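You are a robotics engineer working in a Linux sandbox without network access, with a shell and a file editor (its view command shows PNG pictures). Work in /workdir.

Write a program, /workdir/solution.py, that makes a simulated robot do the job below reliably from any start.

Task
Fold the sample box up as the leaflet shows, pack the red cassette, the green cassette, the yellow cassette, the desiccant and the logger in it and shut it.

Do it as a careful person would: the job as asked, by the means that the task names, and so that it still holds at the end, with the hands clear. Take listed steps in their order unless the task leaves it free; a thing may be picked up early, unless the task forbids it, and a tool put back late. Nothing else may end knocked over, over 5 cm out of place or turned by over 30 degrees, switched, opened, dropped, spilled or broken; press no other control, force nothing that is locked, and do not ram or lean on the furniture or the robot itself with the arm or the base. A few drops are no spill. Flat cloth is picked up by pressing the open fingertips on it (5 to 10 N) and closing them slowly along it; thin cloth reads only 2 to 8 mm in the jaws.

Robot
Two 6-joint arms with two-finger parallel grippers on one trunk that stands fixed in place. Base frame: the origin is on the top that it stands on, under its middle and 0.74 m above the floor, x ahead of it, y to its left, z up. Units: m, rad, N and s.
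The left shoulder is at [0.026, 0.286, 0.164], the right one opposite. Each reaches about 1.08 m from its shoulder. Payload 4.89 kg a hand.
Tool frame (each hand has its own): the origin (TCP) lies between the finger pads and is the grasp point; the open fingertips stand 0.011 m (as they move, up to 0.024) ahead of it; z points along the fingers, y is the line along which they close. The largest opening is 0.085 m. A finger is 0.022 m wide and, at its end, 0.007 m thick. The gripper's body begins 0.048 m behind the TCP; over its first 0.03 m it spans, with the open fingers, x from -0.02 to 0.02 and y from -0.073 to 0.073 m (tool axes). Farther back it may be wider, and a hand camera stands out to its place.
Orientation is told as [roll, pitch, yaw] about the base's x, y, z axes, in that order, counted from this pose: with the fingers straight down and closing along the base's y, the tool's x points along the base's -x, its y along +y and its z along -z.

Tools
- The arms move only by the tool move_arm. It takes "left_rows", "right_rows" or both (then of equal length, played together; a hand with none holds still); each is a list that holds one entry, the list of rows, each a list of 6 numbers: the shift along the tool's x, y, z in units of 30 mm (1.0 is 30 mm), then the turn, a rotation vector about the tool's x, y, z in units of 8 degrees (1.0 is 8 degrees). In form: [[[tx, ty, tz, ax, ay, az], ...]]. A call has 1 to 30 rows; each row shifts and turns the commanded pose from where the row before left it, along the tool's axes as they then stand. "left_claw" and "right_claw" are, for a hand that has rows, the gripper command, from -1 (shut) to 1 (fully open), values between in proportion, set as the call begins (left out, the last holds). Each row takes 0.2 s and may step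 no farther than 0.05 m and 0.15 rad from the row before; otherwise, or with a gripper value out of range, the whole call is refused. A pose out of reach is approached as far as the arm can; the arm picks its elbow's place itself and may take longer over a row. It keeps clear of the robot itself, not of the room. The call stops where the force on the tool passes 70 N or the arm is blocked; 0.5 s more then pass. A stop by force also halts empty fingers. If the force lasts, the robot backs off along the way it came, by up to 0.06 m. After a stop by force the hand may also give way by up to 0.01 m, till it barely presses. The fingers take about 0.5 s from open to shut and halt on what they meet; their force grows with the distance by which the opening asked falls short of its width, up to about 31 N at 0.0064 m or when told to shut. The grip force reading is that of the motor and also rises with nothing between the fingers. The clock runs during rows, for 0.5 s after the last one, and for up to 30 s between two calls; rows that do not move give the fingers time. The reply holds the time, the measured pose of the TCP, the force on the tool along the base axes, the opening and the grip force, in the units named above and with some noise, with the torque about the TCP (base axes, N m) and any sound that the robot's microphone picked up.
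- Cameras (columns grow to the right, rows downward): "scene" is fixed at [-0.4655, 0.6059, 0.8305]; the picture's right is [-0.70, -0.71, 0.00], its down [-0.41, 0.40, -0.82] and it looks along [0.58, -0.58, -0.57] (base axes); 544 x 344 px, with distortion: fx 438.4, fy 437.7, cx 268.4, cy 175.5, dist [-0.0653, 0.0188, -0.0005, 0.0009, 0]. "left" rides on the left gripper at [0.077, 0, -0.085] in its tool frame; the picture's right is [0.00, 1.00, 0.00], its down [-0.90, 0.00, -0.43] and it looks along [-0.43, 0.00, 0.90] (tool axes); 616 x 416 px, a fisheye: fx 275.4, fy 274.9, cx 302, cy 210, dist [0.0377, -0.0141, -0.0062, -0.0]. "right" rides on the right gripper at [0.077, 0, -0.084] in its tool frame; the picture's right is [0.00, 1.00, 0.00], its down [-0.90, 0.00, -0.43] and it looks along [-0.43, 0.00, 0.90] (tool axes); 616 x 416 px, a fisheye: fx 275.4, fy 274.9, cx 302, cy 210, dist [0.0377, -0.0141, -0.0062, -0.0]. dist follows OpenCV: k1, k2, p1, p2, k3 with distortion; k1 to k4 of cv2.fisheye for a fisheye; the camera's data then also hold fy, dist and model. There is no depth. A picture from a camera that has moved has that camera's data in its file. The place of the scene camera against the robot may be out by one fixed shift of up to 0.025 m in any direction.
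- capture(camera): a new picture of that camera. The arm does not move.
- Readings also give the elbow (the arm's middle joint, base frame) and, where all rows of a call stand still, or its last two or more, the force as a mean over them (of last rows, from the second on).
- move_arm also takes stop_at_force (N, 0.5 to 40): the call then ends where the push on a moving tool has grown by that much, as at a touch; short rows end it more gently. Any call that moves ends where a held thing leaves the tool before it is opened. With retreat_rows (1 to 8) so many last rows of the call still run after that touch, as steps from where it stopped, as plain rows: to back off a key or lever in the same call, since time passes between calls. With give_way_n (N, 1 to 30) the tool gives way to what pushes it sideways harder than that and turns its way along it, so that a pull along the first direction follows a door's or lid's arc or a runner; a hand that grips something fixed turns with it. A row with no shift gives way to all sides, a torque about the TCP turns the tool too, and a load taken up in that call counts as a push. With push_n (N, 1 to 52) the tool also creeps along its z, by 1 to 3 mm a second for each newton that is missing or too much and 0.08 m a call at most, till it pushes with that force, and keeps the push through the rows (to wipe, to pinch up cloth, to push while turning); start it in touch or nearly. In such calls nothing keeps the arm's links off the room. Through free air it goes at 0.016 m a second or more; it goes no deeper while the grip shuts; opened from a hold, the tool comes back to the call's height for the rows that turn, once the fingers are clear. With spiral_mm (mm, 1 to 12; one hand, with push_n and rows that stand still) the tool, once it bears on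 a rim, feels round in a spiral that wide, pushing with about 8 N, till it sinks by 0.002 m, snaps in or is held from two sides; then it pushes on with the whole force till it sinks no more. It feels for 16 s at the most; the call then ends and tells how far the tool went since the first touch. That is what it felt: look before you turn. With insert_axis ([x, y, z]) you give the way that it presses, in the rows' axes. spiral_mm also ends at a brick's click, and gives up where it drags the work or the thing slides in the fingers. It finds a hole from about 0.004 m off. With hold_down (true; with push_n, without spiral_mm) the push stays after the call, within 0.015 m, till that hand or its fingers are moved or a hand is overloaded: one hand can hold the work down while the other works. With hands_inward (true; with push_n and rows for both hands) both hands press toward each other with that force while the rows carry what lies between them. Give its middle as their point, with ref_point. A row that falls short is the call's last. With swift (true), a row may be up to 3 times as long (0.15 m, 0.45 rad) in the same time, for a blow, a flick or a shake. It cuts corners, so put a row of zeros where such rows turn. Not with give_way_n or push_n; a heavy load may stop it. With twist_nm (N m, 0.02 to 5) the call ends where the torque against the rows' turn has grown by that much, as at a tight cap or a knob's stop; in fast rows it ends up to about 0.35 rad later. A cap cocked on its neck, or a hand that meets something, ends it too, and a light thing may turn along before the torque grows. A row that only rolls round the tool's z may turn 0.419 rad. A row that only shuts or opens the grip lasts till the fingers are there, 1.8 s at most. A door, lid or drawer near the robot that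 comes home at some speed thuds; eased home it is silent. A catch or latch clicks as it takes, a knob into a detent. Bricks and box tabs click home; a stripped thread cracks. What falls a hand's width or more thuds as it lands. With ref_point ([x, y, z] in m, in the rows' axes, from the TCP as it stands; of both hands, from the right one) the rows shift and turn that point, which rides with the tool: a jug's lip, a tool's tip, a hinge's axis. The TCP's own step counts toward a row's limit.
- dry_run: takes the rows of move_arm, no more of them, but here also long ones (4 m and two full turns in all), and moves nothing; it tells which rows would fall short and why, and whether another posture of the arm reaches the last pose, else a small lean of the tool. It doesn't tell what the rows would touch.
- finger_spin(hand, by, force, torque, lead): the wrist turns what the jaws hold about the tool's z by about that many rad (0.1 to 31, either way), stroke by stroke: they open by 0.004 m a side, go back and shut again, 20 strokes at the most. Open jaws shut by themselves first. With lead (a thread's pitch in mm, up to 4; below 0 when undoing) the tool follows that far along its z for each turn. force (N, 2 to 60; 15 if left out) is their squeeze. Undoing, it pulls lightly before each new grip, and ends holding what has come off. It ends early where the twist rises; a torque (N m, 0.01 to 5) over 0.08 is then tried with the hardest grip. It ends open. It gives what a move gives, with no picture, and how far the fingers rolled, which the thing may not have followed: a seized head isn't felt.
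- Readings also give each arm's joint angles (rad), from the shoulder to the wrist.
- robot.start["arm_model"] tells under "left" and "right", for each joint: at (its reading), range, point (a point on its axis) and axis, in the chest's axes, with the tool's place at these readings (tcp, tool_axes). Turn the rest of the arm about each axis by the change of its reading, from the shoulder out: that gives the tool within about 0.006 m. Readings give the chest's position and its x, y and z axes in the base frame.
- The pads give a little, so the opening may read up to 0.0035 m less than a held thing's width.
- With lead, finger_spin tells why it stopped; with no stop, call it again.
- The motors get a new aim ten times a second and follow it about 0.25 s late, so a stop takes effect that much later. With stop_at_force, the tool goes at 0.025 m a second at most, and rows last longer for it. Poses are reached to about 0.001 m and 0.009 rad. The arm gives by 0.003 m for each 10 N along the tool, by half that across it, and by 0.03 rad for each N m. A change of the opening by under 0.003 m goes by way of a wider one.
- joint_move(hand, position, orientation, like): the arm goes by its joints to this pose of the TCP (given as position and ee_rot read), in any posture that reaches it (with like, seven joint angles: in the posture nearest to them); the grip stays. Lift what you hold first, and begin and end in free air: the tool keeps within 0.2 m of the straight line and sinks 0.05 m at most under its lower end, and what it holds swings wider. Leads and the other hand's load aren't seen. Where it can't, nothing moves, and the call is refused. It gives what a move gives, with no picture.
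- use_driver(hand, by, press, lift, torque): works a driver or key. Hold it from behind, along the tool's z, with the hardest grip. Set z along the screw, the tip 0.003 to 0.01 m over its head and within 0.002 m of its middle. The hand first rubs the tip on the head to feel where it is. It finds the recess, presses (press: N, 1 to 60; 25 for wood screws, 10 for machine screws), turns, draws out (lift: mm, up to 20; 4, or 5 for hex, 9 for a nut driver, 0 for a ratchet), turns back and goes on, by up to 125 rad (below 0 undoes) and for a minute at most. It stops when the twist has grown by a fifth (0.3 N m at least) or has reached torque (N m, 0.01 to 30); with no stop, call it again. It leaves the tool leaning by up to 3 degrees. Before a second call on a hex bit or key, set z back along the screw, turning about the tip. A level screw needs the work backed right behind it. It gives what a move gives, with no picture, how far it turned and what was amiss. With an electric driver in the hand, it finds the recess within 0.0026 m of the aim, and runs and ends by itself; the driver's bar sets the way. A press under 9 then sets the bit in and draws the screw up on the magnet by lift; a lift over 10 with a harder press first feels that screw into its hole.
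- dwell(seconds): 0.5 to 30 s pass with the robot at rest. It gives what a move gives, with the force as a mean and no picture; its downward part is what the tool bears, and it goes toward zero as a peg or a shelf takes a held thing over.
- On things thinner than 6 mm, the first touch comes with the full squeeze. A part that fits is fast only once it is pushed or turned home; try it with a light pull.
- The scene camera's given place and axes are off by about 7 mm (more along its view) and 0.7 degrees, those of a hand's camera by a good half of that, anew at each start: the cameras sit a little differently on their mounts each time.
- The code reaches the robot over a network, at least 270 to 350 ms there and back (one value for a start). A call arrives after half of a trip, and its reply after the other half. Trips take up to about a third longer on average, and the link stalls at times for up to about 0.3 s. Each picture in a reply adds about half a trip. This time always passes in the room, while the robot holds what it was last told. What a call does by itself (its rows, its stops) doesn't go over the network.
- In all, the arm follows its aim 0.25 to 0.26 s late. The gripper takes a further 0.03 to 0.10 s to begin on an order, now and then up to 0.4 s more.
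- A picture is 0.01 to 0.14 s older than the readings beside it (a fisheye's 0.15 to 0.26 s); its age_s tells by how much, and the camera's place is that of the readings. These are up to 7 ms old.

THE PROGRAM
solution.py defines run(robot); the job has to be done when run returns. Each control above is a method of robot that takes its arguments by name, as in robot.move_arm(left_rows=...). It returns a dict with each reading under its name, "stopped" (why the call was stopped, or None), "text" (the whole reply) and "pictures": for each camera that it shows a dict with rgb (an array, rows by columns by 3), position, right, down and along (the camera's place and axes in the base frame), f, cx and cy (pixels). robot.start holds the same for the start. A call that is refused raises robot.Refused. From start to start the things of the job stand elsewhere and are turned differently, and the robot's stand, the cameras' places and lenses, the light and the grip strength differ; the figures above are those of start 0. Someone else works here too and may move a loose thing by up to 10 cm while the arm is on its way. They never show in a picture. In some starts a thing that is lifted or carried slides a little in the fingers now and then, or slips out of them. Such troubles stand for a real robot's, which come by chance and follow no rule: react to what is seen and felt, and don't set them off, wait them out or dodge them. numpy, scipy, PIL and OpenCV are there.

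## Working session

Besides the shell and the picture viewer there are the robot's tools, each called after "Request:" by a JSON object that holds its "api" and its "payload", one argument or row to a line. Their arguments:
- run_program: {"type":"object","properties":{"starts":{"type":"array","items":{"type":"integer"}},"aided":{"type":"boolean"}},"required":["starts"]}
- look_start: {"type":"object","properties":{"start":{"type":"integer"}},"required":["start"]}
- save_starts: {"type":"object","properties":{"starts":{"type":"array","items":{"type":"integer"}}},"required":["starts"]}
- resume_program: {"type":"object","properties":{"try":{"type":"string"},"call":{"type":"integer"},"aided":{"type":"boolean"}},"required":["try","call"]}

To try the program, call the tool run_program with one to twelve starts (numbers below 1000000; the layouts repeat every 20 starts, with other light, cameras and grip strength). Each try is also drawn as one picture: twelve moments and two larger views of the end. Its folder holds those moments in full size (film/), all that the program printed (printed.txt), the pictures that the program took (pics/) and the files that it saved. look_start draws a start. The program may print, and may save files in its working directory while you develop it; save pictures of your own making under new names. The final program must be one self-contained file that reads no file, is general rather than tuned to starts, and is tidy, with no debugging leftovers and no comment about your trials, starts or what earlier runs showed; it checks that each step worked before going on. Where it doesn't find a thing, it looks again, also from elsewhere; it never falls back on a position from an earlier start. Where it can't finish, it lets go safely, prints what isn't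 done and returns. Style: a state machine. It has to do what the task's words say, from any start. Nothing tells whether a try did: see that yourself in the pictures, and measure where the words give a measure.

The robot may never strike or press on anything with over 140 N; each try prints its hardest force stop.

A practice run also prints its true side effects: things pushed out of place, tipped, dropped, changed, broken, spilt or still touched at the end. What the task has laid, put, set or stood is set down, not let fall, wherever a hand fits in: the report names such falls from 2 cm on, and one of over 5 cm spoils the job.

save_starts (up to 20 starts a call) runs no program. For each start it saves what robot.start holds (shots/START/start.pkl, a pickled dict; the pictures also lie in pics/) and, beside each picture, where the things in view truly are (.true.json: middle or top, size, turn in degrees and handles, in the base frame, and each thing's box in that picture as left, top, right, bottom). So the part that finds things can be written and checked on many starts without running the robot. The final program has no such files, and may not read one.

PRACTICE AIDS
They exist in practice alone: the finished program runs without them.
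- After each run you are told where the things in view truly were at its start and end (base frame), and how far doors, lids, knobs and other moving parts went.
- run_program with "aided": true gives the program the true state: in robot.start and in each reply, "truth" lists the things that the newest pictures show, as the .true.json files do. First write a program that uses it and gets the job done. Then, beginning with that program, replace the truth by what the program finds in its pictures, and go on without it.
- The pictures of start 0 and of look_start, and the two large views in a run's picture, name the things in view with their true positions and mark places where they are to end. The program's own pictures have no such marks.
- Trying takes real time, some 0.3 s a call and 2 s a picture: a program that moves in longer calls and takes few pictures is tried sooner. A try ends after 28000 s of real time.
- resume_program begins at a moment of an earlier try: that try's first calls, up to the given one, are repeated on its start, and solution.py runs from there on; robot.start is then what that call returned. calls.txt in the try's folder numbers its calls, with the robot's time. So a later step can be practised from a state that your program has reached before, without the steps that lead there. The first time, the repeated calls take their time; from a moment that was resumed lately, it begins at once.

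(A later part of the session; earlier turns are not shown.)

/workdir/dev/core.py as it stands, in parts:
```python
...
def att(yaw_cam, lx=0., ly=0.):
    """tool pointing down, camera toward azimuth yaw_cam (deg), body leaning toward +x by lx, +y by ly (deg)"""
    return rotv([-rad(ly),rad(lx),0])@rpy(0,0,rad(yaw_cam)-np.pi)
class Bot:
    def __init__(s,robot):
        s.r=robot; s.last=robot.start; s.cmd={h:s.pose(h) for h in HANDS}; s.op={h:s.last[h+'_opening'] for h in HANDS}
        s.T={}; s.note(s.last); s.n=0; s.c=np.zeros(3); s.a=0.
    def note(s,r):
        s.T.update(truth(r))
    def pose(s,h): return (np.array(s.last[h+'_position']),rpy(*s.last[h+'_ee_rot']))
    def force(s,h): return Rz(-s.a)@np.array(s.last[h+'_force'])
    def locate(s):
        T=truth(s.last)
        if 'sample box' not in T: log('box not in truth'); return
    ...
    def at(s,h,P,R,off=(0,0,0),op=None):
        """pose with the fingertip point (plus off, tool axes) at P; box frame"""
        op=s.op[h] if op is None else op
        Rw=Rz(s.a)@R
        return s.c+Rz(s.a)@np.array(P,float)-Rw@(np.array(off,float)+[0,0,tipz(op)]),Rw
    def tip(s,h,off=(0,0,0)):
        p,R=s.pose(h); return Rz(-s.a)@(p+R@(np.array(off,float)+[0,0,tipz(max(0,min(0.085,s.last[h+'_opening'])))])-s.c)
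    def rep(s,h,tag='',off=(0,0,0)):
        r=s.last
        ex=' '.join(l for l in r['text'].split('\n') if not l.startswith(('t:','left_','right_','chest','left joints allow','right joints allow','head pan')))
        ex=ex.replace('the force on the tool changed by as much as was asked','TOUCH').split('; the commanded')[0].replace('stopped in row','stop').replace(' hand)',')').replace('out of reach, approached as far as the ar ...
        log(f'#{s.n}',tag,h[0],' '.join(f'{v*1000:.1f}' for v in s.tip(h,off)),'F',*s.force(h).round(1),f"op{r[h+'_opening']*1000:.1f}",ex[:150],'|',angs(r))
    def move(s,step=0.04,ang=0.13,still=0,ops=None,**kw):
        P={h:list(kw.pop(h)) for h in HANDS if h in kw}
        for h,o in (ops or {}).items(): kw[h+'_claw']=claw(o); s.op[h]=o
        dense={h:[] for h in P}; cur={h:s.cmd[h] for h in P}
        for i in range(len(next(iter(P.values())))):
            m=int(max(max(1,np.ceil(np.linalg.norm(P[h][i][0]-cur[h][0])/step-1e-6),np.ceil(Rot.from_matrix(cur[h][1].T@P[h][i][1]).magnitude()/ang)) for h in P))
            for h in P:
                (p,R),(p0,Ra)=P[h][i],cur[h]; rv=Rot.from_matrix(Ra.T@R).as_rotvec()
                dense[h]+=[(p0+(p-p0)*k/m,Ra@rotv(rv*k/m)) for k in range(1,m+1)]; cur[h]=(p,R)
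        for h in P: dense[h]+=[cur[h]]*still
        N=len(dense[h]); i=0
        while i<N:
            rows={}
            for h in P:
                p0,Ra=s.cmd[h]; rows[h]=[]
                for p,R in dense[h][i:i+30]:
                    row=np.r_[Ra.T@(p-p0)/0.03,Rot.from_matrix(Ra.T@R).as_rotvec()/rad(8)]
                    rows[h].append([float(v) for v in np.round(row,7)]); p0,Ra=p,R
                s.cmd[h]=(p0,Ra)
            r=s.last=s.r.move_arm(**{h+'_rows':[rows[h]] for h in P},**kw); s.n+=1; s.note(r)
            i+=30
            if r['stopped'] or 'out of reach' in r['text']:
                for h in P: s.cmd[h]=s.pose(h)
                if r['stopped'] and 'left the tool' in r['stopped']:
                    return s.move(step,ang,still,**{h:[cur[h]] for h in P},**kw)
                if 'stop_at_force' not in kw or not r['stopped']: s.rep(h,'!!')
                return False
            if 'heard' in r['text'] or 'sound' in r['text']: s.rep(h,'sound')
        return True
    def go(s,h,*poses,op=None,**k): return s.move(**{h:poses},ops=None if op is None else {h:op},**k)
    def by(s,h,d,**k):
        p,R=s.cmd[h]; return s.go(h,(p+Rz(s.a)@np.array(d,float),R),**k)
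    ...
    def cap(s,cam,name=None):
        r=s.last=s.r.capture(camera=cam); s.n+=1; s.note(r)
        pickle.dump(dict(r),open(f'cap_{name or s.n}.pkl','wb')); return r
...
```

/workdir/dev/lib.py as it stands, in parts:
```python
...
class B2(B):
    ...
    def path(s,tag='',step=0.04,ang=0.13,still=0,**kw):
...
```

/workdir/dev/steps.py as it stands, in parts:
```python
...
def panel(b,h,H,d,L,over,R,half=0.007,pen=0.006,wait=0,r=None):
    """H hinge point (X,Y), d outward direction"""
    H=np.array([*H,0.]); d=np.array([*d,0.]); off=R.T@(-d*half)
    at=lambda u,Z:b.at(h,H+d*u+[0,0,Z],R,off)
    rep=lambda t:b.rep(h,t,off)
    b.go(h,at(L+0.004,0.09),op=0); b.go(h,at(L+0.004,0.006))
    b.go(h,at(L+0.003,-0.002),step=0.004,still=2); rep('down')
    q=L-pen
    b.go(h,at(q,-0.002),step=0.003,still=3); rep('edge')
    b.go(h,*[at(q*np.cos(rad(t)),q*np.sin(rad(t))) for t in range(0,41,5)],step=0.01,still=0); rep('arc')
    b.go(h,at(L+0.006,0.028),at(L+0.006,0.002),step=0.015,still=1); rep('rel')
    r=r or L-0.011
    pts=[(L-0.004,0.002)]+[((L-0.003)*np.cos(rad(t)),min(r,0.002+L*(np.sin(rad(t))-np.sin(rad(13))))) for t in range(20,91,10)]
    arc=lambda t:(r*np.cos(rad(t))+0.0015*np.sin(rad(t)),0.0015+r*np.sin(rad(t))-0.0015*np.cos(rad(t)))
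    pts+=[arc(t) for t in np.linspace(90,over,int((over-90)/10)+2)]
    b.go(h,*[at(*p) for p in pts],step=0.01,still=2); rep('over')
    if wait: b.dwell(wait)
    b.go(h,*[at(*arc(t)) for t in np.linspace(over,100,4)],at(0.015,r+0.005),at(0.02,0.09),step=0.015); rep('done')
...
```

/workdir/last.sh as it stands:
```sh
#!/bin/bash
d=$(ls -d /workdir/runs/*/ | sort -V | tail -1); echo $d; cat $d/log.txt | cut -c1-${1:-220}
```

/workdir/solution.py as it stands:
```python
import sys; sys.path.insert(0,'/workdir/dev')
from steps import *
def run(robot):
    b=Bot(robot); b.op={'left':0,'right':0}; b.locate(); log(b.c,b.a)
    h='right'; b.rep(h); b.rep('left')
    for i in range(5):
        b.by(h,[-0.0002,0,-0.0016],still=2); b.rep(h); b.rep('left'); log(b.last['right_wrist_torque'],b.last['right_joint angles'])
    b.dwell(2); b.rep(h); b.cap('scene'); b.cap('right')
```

```bash
cd /workdir; python3 - <<'E'
import re
s=open('dev/core.py').read()
s=s.replace("""                for h in P: s.cmd[h]=s.pose(h)
""","""                for h in P: s.cmd[h]=s.pose(h)
                if r['stopped'] and 'limit' in r['stopped']: s.rep(h,'!!'); raise RuntimeError('force stop')
                if 'out of reach' in r['text'] and s.strict: s.rep(h,'!!'); raise RuntimeError('reach')
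""")
s=s.replace("class Bot:\n","class Bot:\n    strict=True\n")
s=s.replace("'head pan')))\n        ex=ex","'head pan','stops so far')))\n        ex=ex")
open('dev/core.py','w').write(s)
s=open('dev/steps.py').read()
s=s.replace("""    b.go(h,at(L+0.004,0.09),op=0); b.go(h,at(L+0.004,0.006))
    b.go(h,at(L+0.003,-0.002),step=0.004,still=2); rep('down')
    q=L-pen
    b.go(h,at(q,-0.002),step=0.003,still=3); rep('edge')
""","""    b.go(h,at(L+0.007,0.09),op=0); b.go(h,at(L+0.007,0.006))
    b.go(h,at(L+0.007,-0.002),step=0.002,still=1); rep('down')
    b.go(h,at(L-pen,-0.002),step=0.003,still=2); rep('edge')
    q=L-pen
""")
open('dev/steps.py','w').write(s)
E
cp runs/013_start11/solution.py solution.py
```

```text
(no output)
```

Request:
{"api": "run_program", "payload": {
  "starts": [11],
  "aided": true
}}

```text
start 11: the program crashed; ended at 136 s after 74 calls; force stops 0; side effects: sample box is still touched; picture: runs/015_start11/film.png
truly, at the start (base frame, m): sample box middle [0.149, -0.244, 0.002], turned -163.0 degrees; red cassette middle [0.44, 0.359, 0.016], turned -123.0 degrees; sample box inside top [0.149, -0.246, 0.003], turned -163.0 degrees; green cassette middle [0.416, 0.028, 0.016], turned -44.0 degrees; yellow cassette middle [0.335, 0.054, 0.016], turned -41.0 degrees; desiccant middle [0.335, 0.224, 0.015], turned 68.0 degrees; logger middle [0.575, 0.084, 0.01], turned 126.0 degrees; leaflet middle [0.48, -0.339, 0.133], turned -89.0 degrees; salt pot middle [0.459, 0.115, 0.03], turned -79.0 degrees; weighing dish middle [0.579, 0.275, 0.012], turned -95.0 degrees; spare beaker middle [0.518, -0.005, 0.048], turned -93.0 degrees; sample box left back ear middle [0.283, -0.32, 0.002], turned to 0.0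 degrees (shut 90.0, open 0.0); sample box left side middle [0.251, -0.213, 0.002], turned to 0.0 degrees (shut 90.0, open 0.0); sample box left lid wing middle [0.306, -0.428, 0.002], turned to 0.0 degrees (shut 90.0, open 0.0); sample box left front ear middle [0.218, -0.106, 0.002], turned to -0.0 degrees (shut 90.0, open 0.0); sample box back wall middle [0.182, -0.351, 0.002], turned to -0.0 degrees (shut 90.0, open 0.0)
truly, at the end (base frame, m): sample box middle [0.16, -0.065, 0.002], turned 179.0 degrees; red cassette middle [0.44, 0.359, 0.016], turned -123.0 degrees; sample box inside top [0.16, -0.067, 0.003], turned 179.0 degrees; green cassette middle [0.416, 0.028, 0.016], turned -44.0 degrees; yellow cassette middle [0.335, 0.054, 0.016], turned -41.0 degrees; desiccant middle [0.335, 0.224, 0.015], turned 68.0 degrees; logger middle [0.575, 0.084, 0.01], turned 126.0 degrees; sample box right back ear middle [0.052, -0.175, 0.002], turned to 0.0 degrees (shut 90.0, open 0.0); sample box front wall middle [0.161, 0.047, 0.002], turned to 0.0 degrees (shut 90.0, open 0.0); sample box wall top middle [0.161, 0.075, 0.002], turned to 0.9 degrees (shut 90.0, open 0.0); sample box left side middle [0.25, -0.066, 0.025], turned to 69.7 degrees (shut 90.0, open 0.0); sample box right lid wing middle [0.061, -0.285, 0.002], turned to 0.0 degrees (shut 90.0, open 0.0); sample box left front ear middle [0.251, 0.047, 0.025], turned to 0.1 degrees (shut 90.0, open 0.0); sample box right side middle [0.053, -0.064, 0.002], turned to 0.2 degrees (shut 90.0, open 0.0); sample box inner wall middle [0.162, 0.103, 0.002], turned to -0.0 degrees (shut 90.0, open 0.0); sample box right front ear middle [0.054, 0.049, 0.002], turned to 0.2 degrees (shut 90.0, open 0.0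)
truly, parts that move: sample box left back ear turns from 90 (shut) to 0 (open) degrees: 0 at the start, 0 to 151.4 on the way, 79.3 at the end; sample box left side turns from 90 (shut) to 0 (open) degrees: 0 at the start, 0 to 129.9 on the way, 69.7 at the end; sample box left lid wing turns from 90 (shut) to 0 (open) degrees: 0 at the start, 0 to 0 on the way, 0 at the end; sample box left front ear turns from 90 (shut) to 0 (open) degrees: -0 at the start, -0 to 0.1 on the way, 0.1 at the end; sample box back wall turns from 90 (shut) to 0 (open) degrees: -0 at the start, -0.2 to 0.1 on the way, 0.1 at the end; sample box lid turns from 90 (shut) to 0 (open) degrees: 0 at the start, 0 to 0 on the way, -0 at the end; sample box inner wall turns from 90 (shut) to 0 (open) degrees: 0 at the start, 0 to 0 on the way, -0 at the end; sample box wall top turns from 90 (shut) to 0 (open) degrees: -0 at the start, -0 to 1.2 on the way, 0.9 at the end
Traceback (most recent call last):
  File "solution.py", line 25, in run
    ear(b,'right',1,-1); ear(b,'right',-1,-1); b.cap('scene')
                         ~~~^^^^^^^^^^^^^^^^^
  File "/workdir/dev/steps.py", line 46, in ear
    b.go(h,at(0,0.035,0.09),op=0); b.go(h,at(0,0.035));
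                                   ~~~~^^^^^^^^^^^^^^^
  File "/workdir/dev/core.py", line 74, in go
    def go(s,h,*poses,op=None,**k): return s.move(**{h:poses},ops=None if op is None else {h:op},**k)
                                           ~~~~~~^^^^^^^^^^^^^^^^^^^^^^^^^^^^^^^^^^^^^^^^^^^^^^^^^^^^
  File "/workdir/dev/core.py", line 67, in move
    if 'out of reach' in r['text'] and s.strict: s.rep(h,'!!'); raise RuntimeError('reach')
                                                                ^^^^^^^^^^^^^^^^^^^^^^^^^^^
RuntimeError: reach
```

```bash
cd /workdir; ./last.sh
```

```text
/workdir/runs/015_start11/
#7 press l -0.2 110.0 2.1 F 0.0 3.8 14.4 op85.9  | B(149,-245,17) 
#8 dragged l -0.0 108.3 1.8 F -1.6 -4.2 11.4 op86.3  | B(157,-179,3) WT=1
#14 press l 0.3 109.6 2.2 F 0.7 4.2 14.8 op85.6  | B(157,-178,3) WT=1
#15 dragged l 2.0 110.2 1.6 F 4.5 0.7 12.0 op86.6  | B(133,-180,3) WT=1
#21 hold l -34.9 54.9 4.9 F 1.1 6.3 29.1 op0.0  | B(133,-179,3) WT=1
#27 down r 136.0 40.1 -0.4 F -1.5 -1.8 7.2 op0.0  | B(133,-180,3) WT=1
#28 edge r 128.9 40.2 -0.5 F 11.8 -0.4 5.4 op0.0  | B(132,-180,3) WT=1
#29 arc r 117.4 40.1 29.2 F 10.2 -2.7 1.8 op0.0  | B(131,-180,3) LS=36 WT=1
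#30 rel r 135.4 40.7 1.7 F 0.9 -0.6 0.0 op0.0  | B(131,-180,3) LS=13 WT=1
#31 over r 54.1 39.8 31.5 F 2.9 0.7 0.8 op0.0  | B(130,-180,3) LS=130 WT=1
#33 done r 99.7 40.5 89.0 F -1.5 -0.1 1.2 op0.0  | B(130,-181,3) LS=76 WT=1
#39 hold l 29.7 53.9 4.5 F -6.0 6.8 31.6 op0.0  | B(131,-180,3) LS=76 WT=1
#43 down r -140.8 40.5 -0.4 F -0.2 0.7 2.6 op0.0  | B(131,-181,3) LS=76 WT=1
#44 edge r -129.7 40.0 -0.4 F -6.6 0.5 4.1 op0.0  | B(131,-181,3) LS=76 WT=1
#45 arc r -116.1 40.3 27.7 F 0.9 1.7 -0.2 op0.0  | B(132,-181,3) LS=76 WT=1
#46 rel r -139.3 40.7 3.2 F -1.0 0.5 -0.3 op0.0  | B(132,-181,3) LS=76 WT=1
#47 over r -56.7 38.9 31.2 F 0.4 -0.2 0.1 op0.0  | B(132,-181,3) LS=76 WT=1
#49 done r -102.5 39.9 90.1 F -0.6 -0.4 0.0 op0.0  | B(132,-182,3) LS=76 WT=1
#55 press l -0.3 38.2 2.6 F -0.9 1.2 14.1 op86.0  | B(132,-181,3) LS=76 WT=1
#56 dragged l 0.7 39.2 -0.8 F 1.0 -2.9 7.8 op87.7  | B(160,-65,-1) LS=75 WT=1
#63 hold l -0.4 39.2 4.7 F -4.7 5.6 32.4 op0.0  | B(159,-65,-1) LS=75 WT=1
#68 ear45 r 57.4 -120.8 19.3 F 0.7 -0.8 0.2 op0.0  | B(160,-65,-1) LBE=52 LS=89 WT=1
#69 ear90 r 37.5 -94.0 19.7 F 0.5 -0.7 0.4 op0.0  | B(160,-65,-1) LBE=93 LS=85 WT=1
#70 ear135 r 41.4 -61.1 19.6 F 0.1 -1.0 0.7 op0.0  | B(160,-65,-1) LBE=133 LS=77 WT=1
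#71 ear160 r 53.4 -47.4 19.7 F 0.4 0.1 0.7 op0.0  | B(160,-65,-1) LBE=151 LS=70 WT=1
#72 eardone r 39.7 -107.0 91.7 F 0.6 -0.6 -0.8 op0.0  | B(160,-65,-1) LBE=79 LS=70 WT=1
#74 !! r -119.2 -125.1 24.2 F 0.5 0.2 0.1 op0.0 right hand REACH: row 2 (row 2: the arm would meet the robot's body; short by 0.005 m and 0.0 rad) | B(160,-65,-1) LS=70 WT=1
```

```bash
cd /workdir; cat > solution.py <<'E'
import sys; sys.path.insert(0,'/workdir/dev')
from steps import *
def run(robot):
    b=Bot(robot); h='left'
    b.go(h,(np.array([0.17,-0.1,0.2]),att(90))); b.cap('left'); b.locate()
    sg=1
    for op,yaw,depth,step in ((0,90,0.006,0.012),(0,90,0.002,0.012),(0,90,0.012,0.012),(0,90,0.006,0.03),(0.085,90,0.003,0.012),(0.085,90,0.006,0.012),(0.06,90,0.006,0.012),(0.06,90,0.006,0.03),(0.06,0,0.006,0.012),(0.085,0,0.006,0.012)):
        R=att(yaw); P=(0.02,0.03)
        b.go(h,b.at(h,[*P,0.04],R,op=op),op=op); b.go(h,b.at(h,[*P,0.008],R))
        b.go(h,b.at(h,[*P,0.004-depth],R),step=0.003,still=2); b.locate(); c0=b.c.copy(); f0=b.force(h)
        b.by(h,[0,sg*0.06,0],step=step); f1=b.force(h); b.by(h,[0,sg*0.06,0],step=step); f2=b.force(h); z=b.tip(h)[2]
        b.by(h,[0,0,0.02],step=0.01); b.locate()
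        log(op,yaw,depth,step,'moved',((b.c-c0)*1000).round(1),round(np.degrees(b.a),1),f0.round(1),f1.round(1),f2.round(1),round(z*1000,1))
        b.by(h,[0,0,0.03]); sg=-sg
E
```

```text
(no output)
```

Request:
{"api": "resume_program", "payload": {
  "try": "015_start11",
  "call": 18,
  "aided": true
}}

```text
start 11: the program crashed; ended at 47 s after 14 calls; force stops 0; side effects: sample box is still touched; picture: runs/016_start11/film.png
truly, at the start (base frame, m): sample box middle [0.149, -0.244, 0.002], turned -163.0 degrees; red cassette middle [0.44, 0.359, 0.016], turned -123.0 degrees; sample box inside top [0.149, -0.246, 0.003], turned -163.0 degrees; green cassette middle [0.416, 0.028, 0.016], turned -44.0 degrees; yellow cassette middle [0.335, 0.054, 0.016], turned -41.0 degrees; desiccant middle [0.335, 0.224, 0.015], turned 68.0 degrees; logger middle [0.575, 0.084, 0.01], turned 126.0 degrees; leaflet middle [0.48, -0.339, 0.133], turned -89.0 degrees; salt pot middle [0.459, 0.115, 0.03], turned -79.0 degrees; weighing dish middle [0.579, 0.275, 0.012], turned -95.0 degrees; spare beaker middle [0.518, -0.005, 0.048], turned -93.0 degrees; sample box left back ear middle [0.283, -0.32, 0.002], turned to 0.0 degrees (shut 90.0, open 0.0); sample box left side middle [0.251, -0.213, 0.002], turned to 0.0 degrees (shut 90.0, open 0.0); sample box left lid wing middle [0.306, -0.428, 0.002], turned to 0.0 degrees (shut 90.0, open 0.0); sample box left front ear middle [0.218, -0.106, 0.002], turned to -0.0 degrees (shut 90.0, open 0.0); sample box back wall middle [0.182, -0.351, 0.002], turned to -0.0 degrees (shut 90.0, open 0.0)
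truly, at the end (base frame, m): sample box middle [0.133, -0.132, 0.002], turned -176.0 degrees; red cassette middle [0.44, 0.359, 0.016], turned -123.0 degrees; sample box inside top [0.134, -0.133, 0.003], turned -176.0 degrees; green cassette middle [0.416, 0.028, 0.016], turned -44.0 degrees; yellow cassette middle [0.335, 0.054, 0.016], turned -41.0 degrees; desiccant middle [0.335, 0.224, 0.015], turned 68.0 degrees; logger middle [0.575, 0.084, 0.01], turned 126.0 degrees; sample box back wall middle [0.141, -0.243, 0.002], turned to 0.0 degrees (shut 90.0, open 0.0); sample box left side middle [0.24, -0.124, 0.002], turned to 0.2 degrees (shut 90.0, open 0.0); sample box left back ear middle [0.247, -0.235, 0.002], turned to 0.3 degrees (shut 90.0, open 0.0); sample box right side middle [0.027, -0.139, 0.002], turned to 0.3 degrees (shut 90.0, open 0.0); sample box right back ear middle [0.035, -0.25, 0.002], turned to 0.3 degrees (shut 90.0, open 0.0); sample box front wall middle [0.126, -0.02, 0.002], turned to 0.1 degrees (shut 90.0, open 0.0); sample box left front ear middle [0.232, -0.012, 0.002], turned to 0.1 degrees (shut 90.0, open 0.0); sample box wall top middle [0.124, 0.008, 0.002], turned to 0.9 degrees (shut 90.0, open 0.0); sample box lid middle [0.149, -0.349, 0.002], turned to -0.0 degrees (shut 90.0, open 0.0)
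truly, parts that move: sample box left back ear turns from 90 (shut) to 0 (open) degrees: 0 at the start, 0 to 0.3 on the way, 0.3 at the end; sample box left side turns from 90 (shut) to 0 (open) degrees: 0 at the start, 0 to 0.2 on the way, 0.2 at the end; sample box left lid wing turns from 90 (shut) to 0 (open) degrees: 0 at the start, 0 to 0 on the way, 0 at the end; sample box left front ear turns from 90 (shut) to 0 (open) degrees: -0 at the start, -0 to 0.1 on the way, 0.1 at the end; sample box back wall turns from 90 (shut) to 0 (open) degrees: -0 at the start, -0 to -0 on the way, 0 at the end; sample box lid turns from 90 (shut) to 0 (open) degrees: 0 at the start, 0 to 0 on the way, -0 at the end; sample box inner wall turns from 90 (shut) to 0 (open) degrees: 0 at the start, 0 to 0 on the way, -0 at the end; sample box wall top turns from 90 (shut) to 0 (open) degrees: -0 at the start, -0 to 1.2 on the way, 0.9 at the end
Traceback (most recent call last):
  File "solution.py", line 11, in run
    b.by(h,[0,sg*0.06,0],step=step); f1=b.force(h); b.by(h,[0,sg*0.06,0],step=step); f2=b.force(h); z=b.tip(h)[2]
                                                    ~~~~^^^^^^^^^^^^^^^^^^^^^^^^^^^
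  File "/workdir/dev/core.py", line 76, in by
    p,R=s.cmd[h]; return s.go(h,(p+Rz(s.a)@np.array(d,float),R),**k)
                         ~~~~^^^^^^^^^^^^^^^^^^^^^^^^^^^^^^^^^^^^^^^
  File "/workdir/dev/core.py", line 74, in go
    def go(s,h,*poses,op=None,**k): return s.move(**{h:poses},ops=None if op is None else {h:op},**k)
                                           ~~~~~~^^^^^^^^^^^^^^^^^^^^^^^^^^^^^^^^^^^^^^^^^^^^^^^^^^^^
  File "/workdir/dev/core.py", line 67, in move
    if 'out of reach' in r['text'] and s.strict: s.rep(h,'!!'); raise RuntimeError('reach')
                                                                ^^^^^^^^^^^^^^^^^^^^^^^^^^^
RuntimeError: reach
```

```bash
cd /workdir; ./last.sh
```

```text
/workdir/runs/016_start11/
0 90 0.006 0.012 moved [-2.  77.4  0. ] 4.1 [1.8 2.1 9.2] [-1.4 -5.2 12.4] [-0.4 -4.5 11.2] 2.7
#14 !! l 17.8 -65.7 2.7 F -0.0 -0.2 0.8 op0.0 left hand REACH: row 4 (row 4: the arm would meet the other arm; short by 0.011 m and 0.0 rad) | B(133,-132,4) WT=1
```

```bash
cd /workdir; cat > solution.py <<'E'
import sys; sys.path.insert(0,'/workdir/dev')
from steps import *
def run(robot):
    b=Bot(robot); h='left'
    b.go(h,(np.array([0.17,-0.1,0.2]),att(90))); b.cap('left'); b.locate()
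    sg=1
    for op,yaw,lx,ly,depth,step in ((0,90,0,0,0.003,0.01),(0,90,0,0,0.012,0.01),(0,90,0,0,0.006,0.04),(0,90,0,15,0.006,0.01),(0,90,0,15,0.006,0.01),(0,90,15,0,0.006,0.01),(0.03,90,15,0,0.006,0.01),(0.03,90,0,0,0.006,0.01),(0.085,90,0,0,0.003,0.01),(0.085,90,0,0,0.006,0.01),(0.06,90,0,0,0.006,0.01),(0.06,90,0,0,0.006,0.04),(0.085,90,0,15,0.006,0.01),(0.085,90,0,15,0.006,0.01),(0.06,0,0,0,0.006,0.01),(0.085,0,0,0,0.006,0.01)):
        R=att(yaw,lx,ly); P=(0.02,0.03)
        b.go(h,b.at(h,[*P,0.04],R,op=op),op=op); b.go(h,b.at(h,[*P,0.012],R))
        b.go(h,b.at(h,[*P,0.004-depth+0.011*np.sin(rad(ly))+(op/2+0.007)*np.sin(rad(lx))],R),step=0.003,still=2); b.locate(); c0=b.c.copy(); f0=b.force(h)
        sg=1 if c0[1]<-0.135 else -1
        b.by(h,[0,sg*0.04,0],step=step); f1=b.force(h); b.by(h,[0,sg*0.04,0],step=step); f2=b.force(h); z=b.tip(h)[2]
        b.by(h,[0,0,0.02],step=0.01); b.locate()
        log(op,yaw,lx,ly,depth,step,'moved',((b.c-c0)*1000).round(1),round(np.degrees(b.a),1),f0.round(1),f1.round(1),f2.round(1),round(z*1000,1))
        b.by(h,[0,0,0.03])
E
```

```text
(no output)
```

Request:
{"api": "resume_program", "payload": {
  "try": "015_start11",
  "call": 18,
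  "aided": true
}}

```text
start 11: the program crashed; ended at 47 s after 14 calls; force stops 1, the hardest at 70 N; side effects: sample box is still touched; picture: runs/017_start11/film.png
truly, at the start (base frame, m): sample box middle [0.149, -0.244, 0.002], turned -163.0 degrees; red cassette middle [0.44, 0.359, 0.016], turned -123.0 degrees; sample box inside top [0.149, -0.246, 0.003], turned -163.0 degrees; green cassette middle [0.416, 0.028, 0.016], turned -44.0 degrees; yellow cassette middle [0.335, 0.054, 0.016], turned -41.0 degrees; desiccant middle [0.335, 0.224, 0.015], turned 68.0 degrees; logger middle [0.575, 0.084, 0.01], turned 126.0 degrees; leaflet middle [0.48, -0.339, 0.133], turned -89.0 degrees; salt pot middle [0.459, 0.115, 0.03], turned -79.0 degrees; weighing dish middle [0.579, 0.275, 0.012], turned -95.0 degrees; spare beaker middle [0.518, -0.005, 0.048], turned -93.0 degrees; sample box left back ear middle [0.283, -0.32, 0.002], turned to 0.0 degrees (shut 90.0, open 0.0); sample box left side middle [0.251, -0.213, 0.002], turned to 0.0 degrees (shut 90.0, open 0.0); sample box left lid wing middle [0.306, -0.428, 0.002], turned to 0.0 degrees (shut 90.0, open 0.0); sample box left front ear middle [0.218, -0.106, 0.002], turned to -0.0 degrees (shut 90.0, open 0.0); sample box back wall middle [0.182, -0.351, 0.002], turned to -0.0 degrees (shut 90.0, open 0.0)
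truly, at the end (base frame, m): sample box middle [0.131, -0.105, 0.002], turned -176.0 degrees; red cassette middle [0.44, 0.359, 0.016], turned -123.0 degrees; sample box inside top [0.131, -0.107, 0.003], turned -176.0 degrees; green cassette middle [0.416, 0.028, 0.016], turned -44.0 degrees; yellow cassette middle [0.335, 0.054, 0.016], turned -41.0 degrees; logger middle [0.575, 0.084, 0.01], turned 126.0 degrees; sample box front wall middle [0.123, 0.006, 0.002], turned to 0.3 degrees (shut 90.0, open 0.0); sample box left side middle [0.237, -0.098, 0.002], turned to 0.4 degrees (shut 90.0, open 0.0); sample box wall top middle [0.121, 0.034, 0.002], turned to 0.8 degrees (shut 90.0, open 0.0); sample box left front ear middle [0.229, 0.015, 0.002], turned to 0.1 degrees (shut 90.0, open 0.0); sample box inner wall middle [0.119, 0.062, 0.002], turned to -0.0 degrees (shut 90.0, open 0.0); sample box right side middle [0.025, -0.113, 0.002], turned to 0.5 degrees (shut 90.0, open 0.0); sample box right front ear middle [0.017, -0.001, 0.002], turned to 0.1 degrees (shut 90.0, open 0.0); sample box back wall middle [0.139, -0.217, 0.002], turned to 0.0 degrees (shut 90.0, open 0.0); sample box left back ear middle [0.245, -0.209, 0.002], turned to 0.5 degrees (shut 90.0, open 0.0); sample box right back ear middle [0.033, -0.224, 0.002], turned to 0.5 degrees (shut 90.0, open 0.0)
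truly, parts that move: sample box left back ear turns from 90 (shut) to 0 (open) degrees: 0 at the start, 0 to 0.5 on the way, 0.5 at the end; sample box left side turns from 90 (shut) to 0 (open) degrees: 0 at the start, 0 to 0.4 on the way, 0.4 at the end; sample box left lid wing turns from 90 (shut) to 0 (open) degrees: 0 at the start, 0 to 0 on the way, 0 at the end; sample box left front ear turns from 90 (shut) to 0 (open) degrees: -0 at the start, -0 to 0.1 on the way, 0.1 at the end; sample box back wall turns from 90 (shut) to 0 (open) degrees: -0 at the start, -0 to 0.1 on the way, 0 at the end; sample box front wall turns from 90 (shut) to 0 (open) degrees: -0 at the start, -0 to 0.4 on the way, 0.3 at the end; sample box wall top turns from 90 (shut) to 0 (open) degrees: 1.2 at the start, 0.8 to 1.2 on the way, 0.8 at the end; sample box inner wall turns from 90 (shut) to 0 (open) degrees: -0 at the start, -0 to -0 on the way, -0 at the end
Traceback (most recent call last):
  File "solution.py", line 12, in run
    b.by(h,[0,sg*0.04,0],step=step); f1=b.force(h); b.by(h,[0,sg*0.04,0],step=step); f2=b.force(h); z=b.tip(h)[2]
                                                    ~~~~^^^^^^^^^^^^^^^^^^^^^^^^^^^
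  File "/workdir/dev/core.py", line 76, in by
    p,R=s.cmd[h]; return s.go(h,(p+Rz(s.a)@np.array(d,float),R),**k)
                         ~~~~^^^^^^^^^^^^^^^^^^^^^^^^^^^^^^^^^^^^^^^
  File "/workdir/dev/core.py", line 74, in go
    def go(s,h,*poses,op=None,**k): return s.move(**{h:poses},ops=None if op is None else {h:op},**k)
                                           ~~~~~~^^^^^^^^^^^^^^^^^^^^^^^^^^^^^^^^^^^^^^^^^^^^^^^^^^^^
  File "/workdir/dev/core.py", line 66, in move
    if r['stopped'] and 'limit' in r['stopped']: s.rep(h,'!!'); raise RuntimeError('force stop')
                                                                ^^^^^^^^^^^^^^^^^^^^^^^^^^^^^^^^
RuntimeError: force stop
```

```bash
cd /workdir; ./last.sh
```

```text
/workdir/runs/017_start11/
0 90 0 0 0.003 0.01 moved [-0.4 42.2  0. ] 4.0 [-0.4 -0.2  4.5] [-1.3 -2.6  8. ] [-0.5 -2.4  4.6] 2.4
#14 !! l 20.1 73.3 2.7 F 0.3 0.9 3.0 op0.0 stop 3 (left): the force on the tool passed its limit at 70 N (the readings are from after the stop) | B(131,-105,4) WT=1
```

```bash
cd /workdir; sed -i 's/(0,90,0,0,0.003,0.01),(0,90,0,0,0.012,0.01),//; s/P=(0.02,0.03)/P=(0.02,0.015)/' solution.py
```

```text
(no output)
```

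Request:
{"api": "resume_program", "payload": {
  "try": "015_start11",
  "call": 18,
  "aided": true
}}

```text
start 11: the program crashed; ended at 97 s after 50 calls; force stops 0; side effects: none; picture: runs/018_start11/film.png
truly, at the start (base frame, m): sample box middle [0.149, -0.244, 0.002], turned -163.0 degrees; red cassette middle [0.44, 0.359, 0.016], turned -123.0 degrees; sample box inside top [0.149, -0.246, 0.003], turned -163.0 degrees; green cassette middle [0.416, 0.028, 0.016], turned -44.0 degrees; yellow cassette middle [0.335, 0.054, 0.016], turned -41.0 degrees; desiccant middle [0.335, 0.224, 0.015], turned 68.0 degrees; logger middle [0.575, 0.084, 0.01], turned 126.0 degrees; leaflet middle [0.48, -0.339, 0.133], turned -89.0 degrees; salt pot middle [0.459, 0.115, 0.03], turned -79.0 degrees; weighing dish middle [0.579, 0.275, 0.012], turned -95.0 degrees; spare beaker middle [0.518, -0.005, 0.048], turned -93.0 degrees; sample box left back ear middle [0.283, -0.32, 0.002], turned to 0.0 degrees (shut 90.0, open 0.0); sample box left side middle [0.251, -0.213, 0.002], turned to 0.0 degrees (shut 90.0, open 0.0); sample box left lid wing middle [0.306, -0.428, 0.002], turned to 0.0 degrees (shut 90.0, open 0.0); sample box left front ear middle [0.218, -0.106, 0.002], turned to -0.0 degrees (shut 90.0, open 0.0); sample box back wall middle [0.182, -0.351, 0.002], turned to -0.0 degrees (shut 90.0, open 0.0)
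truly, at the end (base frame, m): sample box middle [0.124, -0.145, 0.002], turned -177.0 degrees; red cassette middle [0.44, 0.359, 0.016], turned -123.0 degrees; sample box inside top [0.124, -0.147, 0.003], turned -177.0 degrees; green cassette middle [0.416, 0.028, 0.016], turned -44.0 degrees; yellow cassette middle [0.335, 0.054, 0.016], turned -41.0 degrees; desiccant middle [0.335, 0.224, 0.015], turned 68.0 degrees; logger middle [0.575, 0.084, 0.01], turned 126.0 degrees; sample box left side middle [0.23, -0.139, 0.002], turned to 0.3 degrees (shut 90.0, open 0.0); sample box back wall middle [0.13, -0.257, 0.002], turned to 0.0 degrees (shut 90.0, open 0.0); sample box right side middle [0.017, -0.151, 0.002], turned to 0.3 degrees (shut 90.0, open 0.0); sample box front wall middle [0.117, -0.033, 0.002], turned to 0.0 degrees (shut 90.0, open 0.0); sample box left back ear middle [0.237, -0.25, 0.002], turned to 0.4 degrees (shut 90.0, open 0.0); sample box left front ear middle [0.223, -0.026, 0.002], turned to 0.2 degrees (shut 90.0, open 0.0); sample box right back ear middle [0.024, -0.262, 0.002], turned to 0.3 degrees (shut 90.0, open 0.0); sample box wall top middle [0.115, -0.005, 0.002], turned to 0.7 degrees (shut 90.0, open 0.0); sample box right front ear middle [0.011, -0.039, 0.002], turned to 0.1 degrees (shut 90.0, open 0.0)
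truly, parts that move: sample box left back ear turns from 90 (shut) to 0 (open) degrees: 0 at the start, 0 to 0.4 on the way, 0.4 at the end; sample box left side turns from 90 (shut) to 0 (open) degrees: 0 at the start, 0 to 0.3 on the way, 0.3 at the end; sample box left lid wing turns from 90 (shut) to 0 (open) degrees: 0 at the start, 0 to 0 on the way, 0 at the end; sample box left front ear turns from 90 (shut) to 0 (open) degrees: -0 at the start, -0 to 0.2 on the way, 0.2 at the end; sample box back wall turns from 90 (shut) to 0 (open) degrees: -0 at the start, -0 to -0 on the way, 0 at the end; sample box front wall turns from 90 (shut) to 0 (open) degrees: -0 at the start, -0 to 0.1 on the way, 0 at the end; sample box wall top turns from 90 (shut) to 0 (open) degrees: 1.2 at the start, 0.7 to 1.2 on the way, 0.7 at the end; sample box inner wall turns from 90 (shut) to 0 (open) degrees: -0 at the start, -0 to -0 on the way, -0 at the end
Traceback (most recent call last):
  File "solution.py", line 13, in run
    b.by(h,[0,0,0.02],step=0.01); b.locate()
    ~~~~^^^^^^^^^^^^^^^^^^^^^^^^
  File "/workdir/dev/core.py", line 76, in by
    p,R=s.cmd[h]; return s.go(h,(p+Rz(s.a)@np.array(d,float),R),**k)
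                         ~~~~^^^^^^^^^^^^^^^^^^^^^^^^^^^^^^^^^^^^^^^
  File "/workdir/dev/core.py", line 74, in go
    def go(s,h,*poses,op=None,**k): return s.move(**{h:poses},ops=None if op is None else {h:op},**k)
                                           ~~~~~~^^^^^^^^^^^^^^^^^^^^^^^^^^^^^^^^^^^^^^^^^^^^^^^^^^^^
  File "/workdir/dev/core.py", line 67, in move
    if 'out of reach' in r['text'] and s.strict: s.rep(h,'!!'); raise RuntimeError('reach')
                                                                ^^^^^^^^^^^^^^^^^^^^^^^^^^^
RuntimeError: reach
```

```bash
cd /workdir; ./last.sh
```

```text
/workdir/runs/018_start11/
0 90 0 0 0.006 0.04 moved [-1.2 34.8  0. ] 3.9 [-1.5  4.1 11.8] [-1.3 -3.9 10.2] [ 0.2 -2.7  8.3] 2.7
0 90 0 15 0.006 0.01 moved [-3.  51.8  0. ] 4.1 [ 1.3  1.9 11. ] [-0.  -4.9 10.9] [-0.6 -3.2  8.5] 5.1
0 90 0 15 0.006 0.01 moved [  6.8 -56.8   0. ] 4.1 [-1.6  2.9 12.8] [ 1.7  3.4 13.6] [-0.6  3.  14.3] 4.9
0 90 15 0 0.006 0.01 moved [-4.8 54.   0. ] 5.0 [-1.   2.   8.5] [ 0.7 -1.4  5.2] [ 0.6 -3.1  8.5] 3.0
0.03 90 15 0 0.006 0.01 moved [ -9.4 -58.4   0. ] 3.1 [2.2 1.7 7.1] [0.8 1.6 4.6] [0.7 0.8 4.4] 4.9
0.03 90 0 0 0.006 0.01 moved [-2.2 59.   0. ] 4.0 [-1.3  3.9 12.5] [-0.3 -3.3  8.2] [-1.4 -1.9 11.6] 2.6
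#50 !! l 17.9 -65.6 14.0 F -0.0 -0.2 0.1 op85.1 left hand REACH: row 2 (row 2: the arm would meet the other arm; short by 0.006 m and 0.0 rad) | B(124,-145,3) 
```

```bash
cd /workdir; cat > dev/layouts.py <<'E'
import json,glob,numpy as np,cv2
def load(s):
    T={}
    for f in glob.glob(f'/workdir/shots/{s}/pics/*.true.json'):
        J=json.load(open(f)); J=J if isinstance(J,list) else J.get('things',J)
        for t in J: T[t['name']]=t
    return T
HALF=[(0,0.191),(0.076,0.191),(0.0815,0.137),(0.0835,0.1415),(0.115,0.1415),(0.129,0.125),(0.1315,0.0835),(0.1315,-0.0835),(0.129,-0.125),(0.115,-0.14),(0.0815,-0.14),(0.077,-0.142),(0.117,-0.187),(0.117,-0.277),(0.077,-0.294),(0.072,-0.3),(0.062,-0.34),(0,-0.34)]
OUT=np.array(HALF+[(-x,y) for x,y in HALF[::-1]])
if __name__=='__main__':
    tiles=[]
    for s in range(20):
        T=load(s); S=400; im=np.full((400,380,3),235,np.uint8)
        px=lambda p:(int((p[0]+0.25)*S),int((0.45-p[1])*S))
        for v in (-.2,0,.2,.4,.6): cv2.line(im,px((v,.45)),px((v,-.55)),(215,215,215)); cv2.line(im,px((-.25,v-.2)),px((.7,v-.2)),(215,215,215))
        for c,r in (((0,0),.05),((.06,.42),.075),((.06,-.42),.075)): cv2.circle(im,px(c),int(r*S),(60,60,60),-1)
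        for n,t in T.items():
            if n=='sample box':
                a=np.radians(t['yaw']+180); R=np.array([[np.cos(a),-np.sin(a)],[np.sin(a),np.cos(a)]])
                cv2.polylines(im,[np.array([px(p) for p in OUT@R.T+t['centre'][:2]])],True,(30,90,160),1); cv2.circle(im,px(t['centre']),2,(30,90,160),-1)
            elif n=='leaflet':
                a=np.radians(t['yaw']); R=np.array([[np.cos(a),-np.sin(a)],[np.sin(a),np.cos(a)]])
                Q=np.array([(-1,-1),(1,-1),(1,1),(-1,1)])*np.array(t['size'][:2])/2
                cv2.polylines(im,[np.array([px(p) for p in Q@R.T+t['centre'][:2]])],True,(0,0,0),1)
            elif 'box' not in n and 'size' in t:
                col={'red':(0,0,220),'gre':(0,160,0),'yel':(0,200,220),'des':(0,120,255),'log':(220,80,0)}.get(n[:3])
                cv2.circle(im,px(t['centre']),int(t['size'][0]/2*S),col or (90,90,90),-1 if col else 1)
        cv2.putText(im,str(s),(5,20),0,.6,(0,0,0),1); im[:,-1]=0; im[-1]=0; tiles.append(im)
    cv2.imwrite('/workdir/v/a.png',np.vstack([np.hstack(tiles[i:i+5]) for i in range(0,20,5)]))
E
python3 dev/layouts.py
```

```text
(no output)
```

View /workdir/v/a.png

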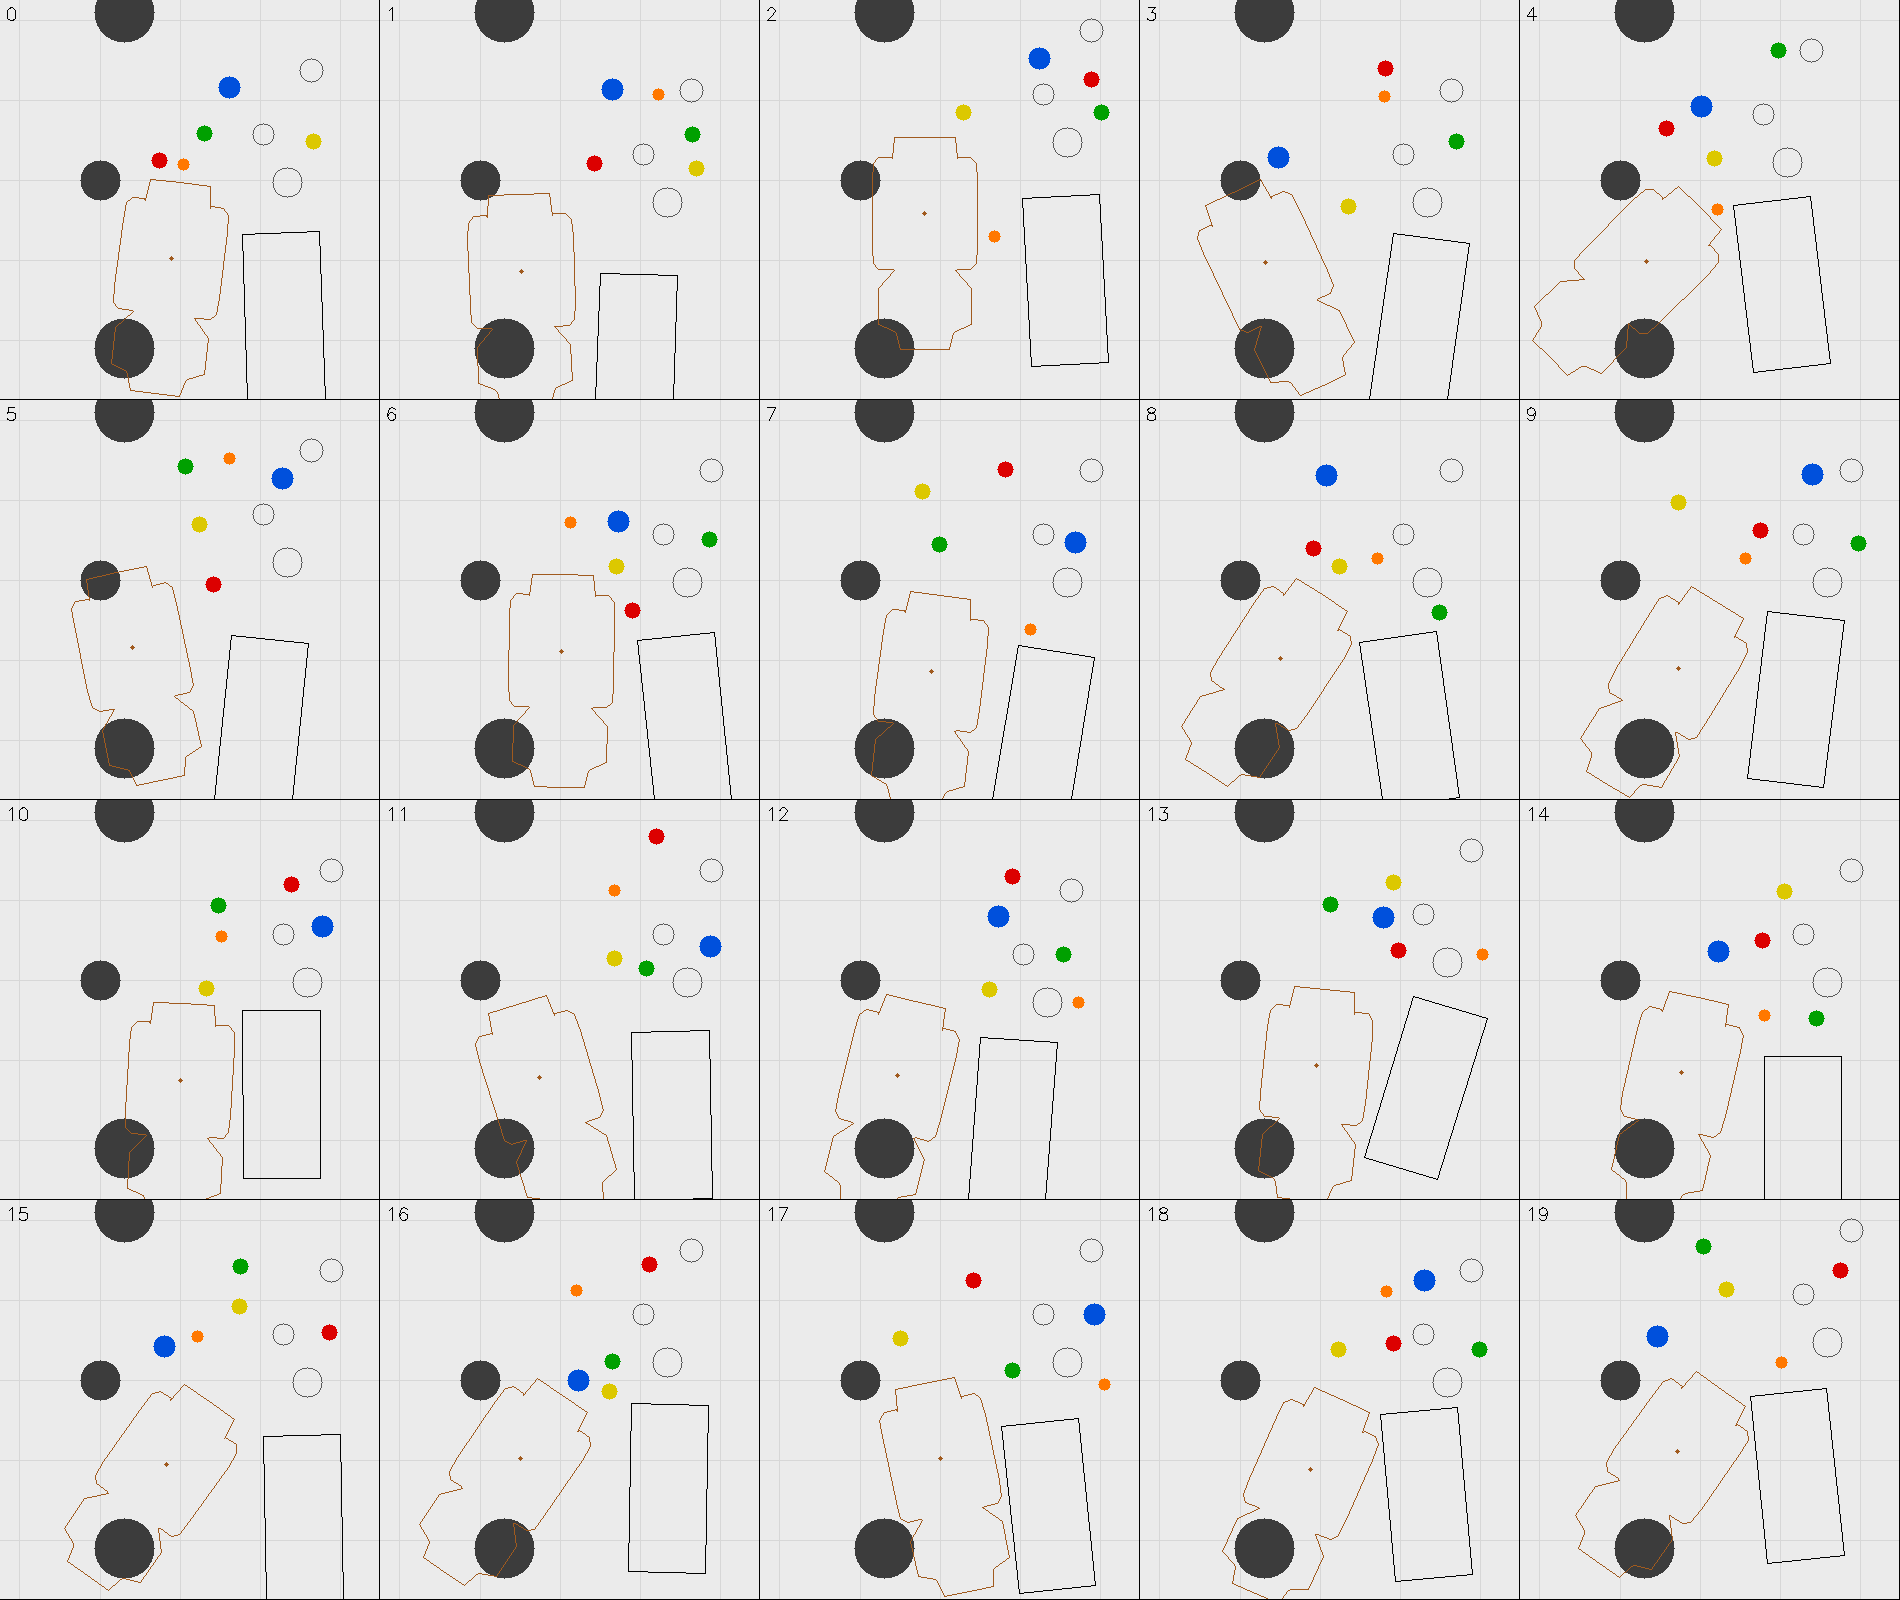

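```bash
cd /workdir; cat > solution.py <<'E'
import sys; sys.path.insert(0,'/workdir/dev')
from steps import *
def run(robot):
    b=Bot(robot); h='left'
    b.go(h,(np.array([0.17,-0.1,0.2]),att(90))); b.cap('left'); b.locate()
    for op,yaw,ly,X,Ys in ((0.08,90,0,0,(0.06,0.075,0.08,0.085,0.09)),(0.08,90,25,0,(0.06,0.072,0.076,0.078,0.080,0.082,0.084,0.087,0.09,0.137,0.140,0.143)),(0,0,0,0.044,(0.06,0.076,0.08,0.084))):
        R=att(yaw,0,ly); off=R.T@[0,0.011*np.cos(rad(ly)),-0.011*np.sin(rad(ly))] if ly else np.zeros(3)
        b.go(h,b.at(h,[X,Ys[0],0.04],R,off,op=op),op=op)
        for Y in Ys:
            b.go(h,b.at(h,[X,Y,0.007],R,off)); b.go(h,b.at(h,[X,Y,-0.003],R,off),step=0.003,still=2); b.rep(h,f'{op} {ly} {Y}',off)
            b.go(h,b.at(h,[X,Y,0.007],R,off),step=0.005)
E
```

```text
(no output)
```

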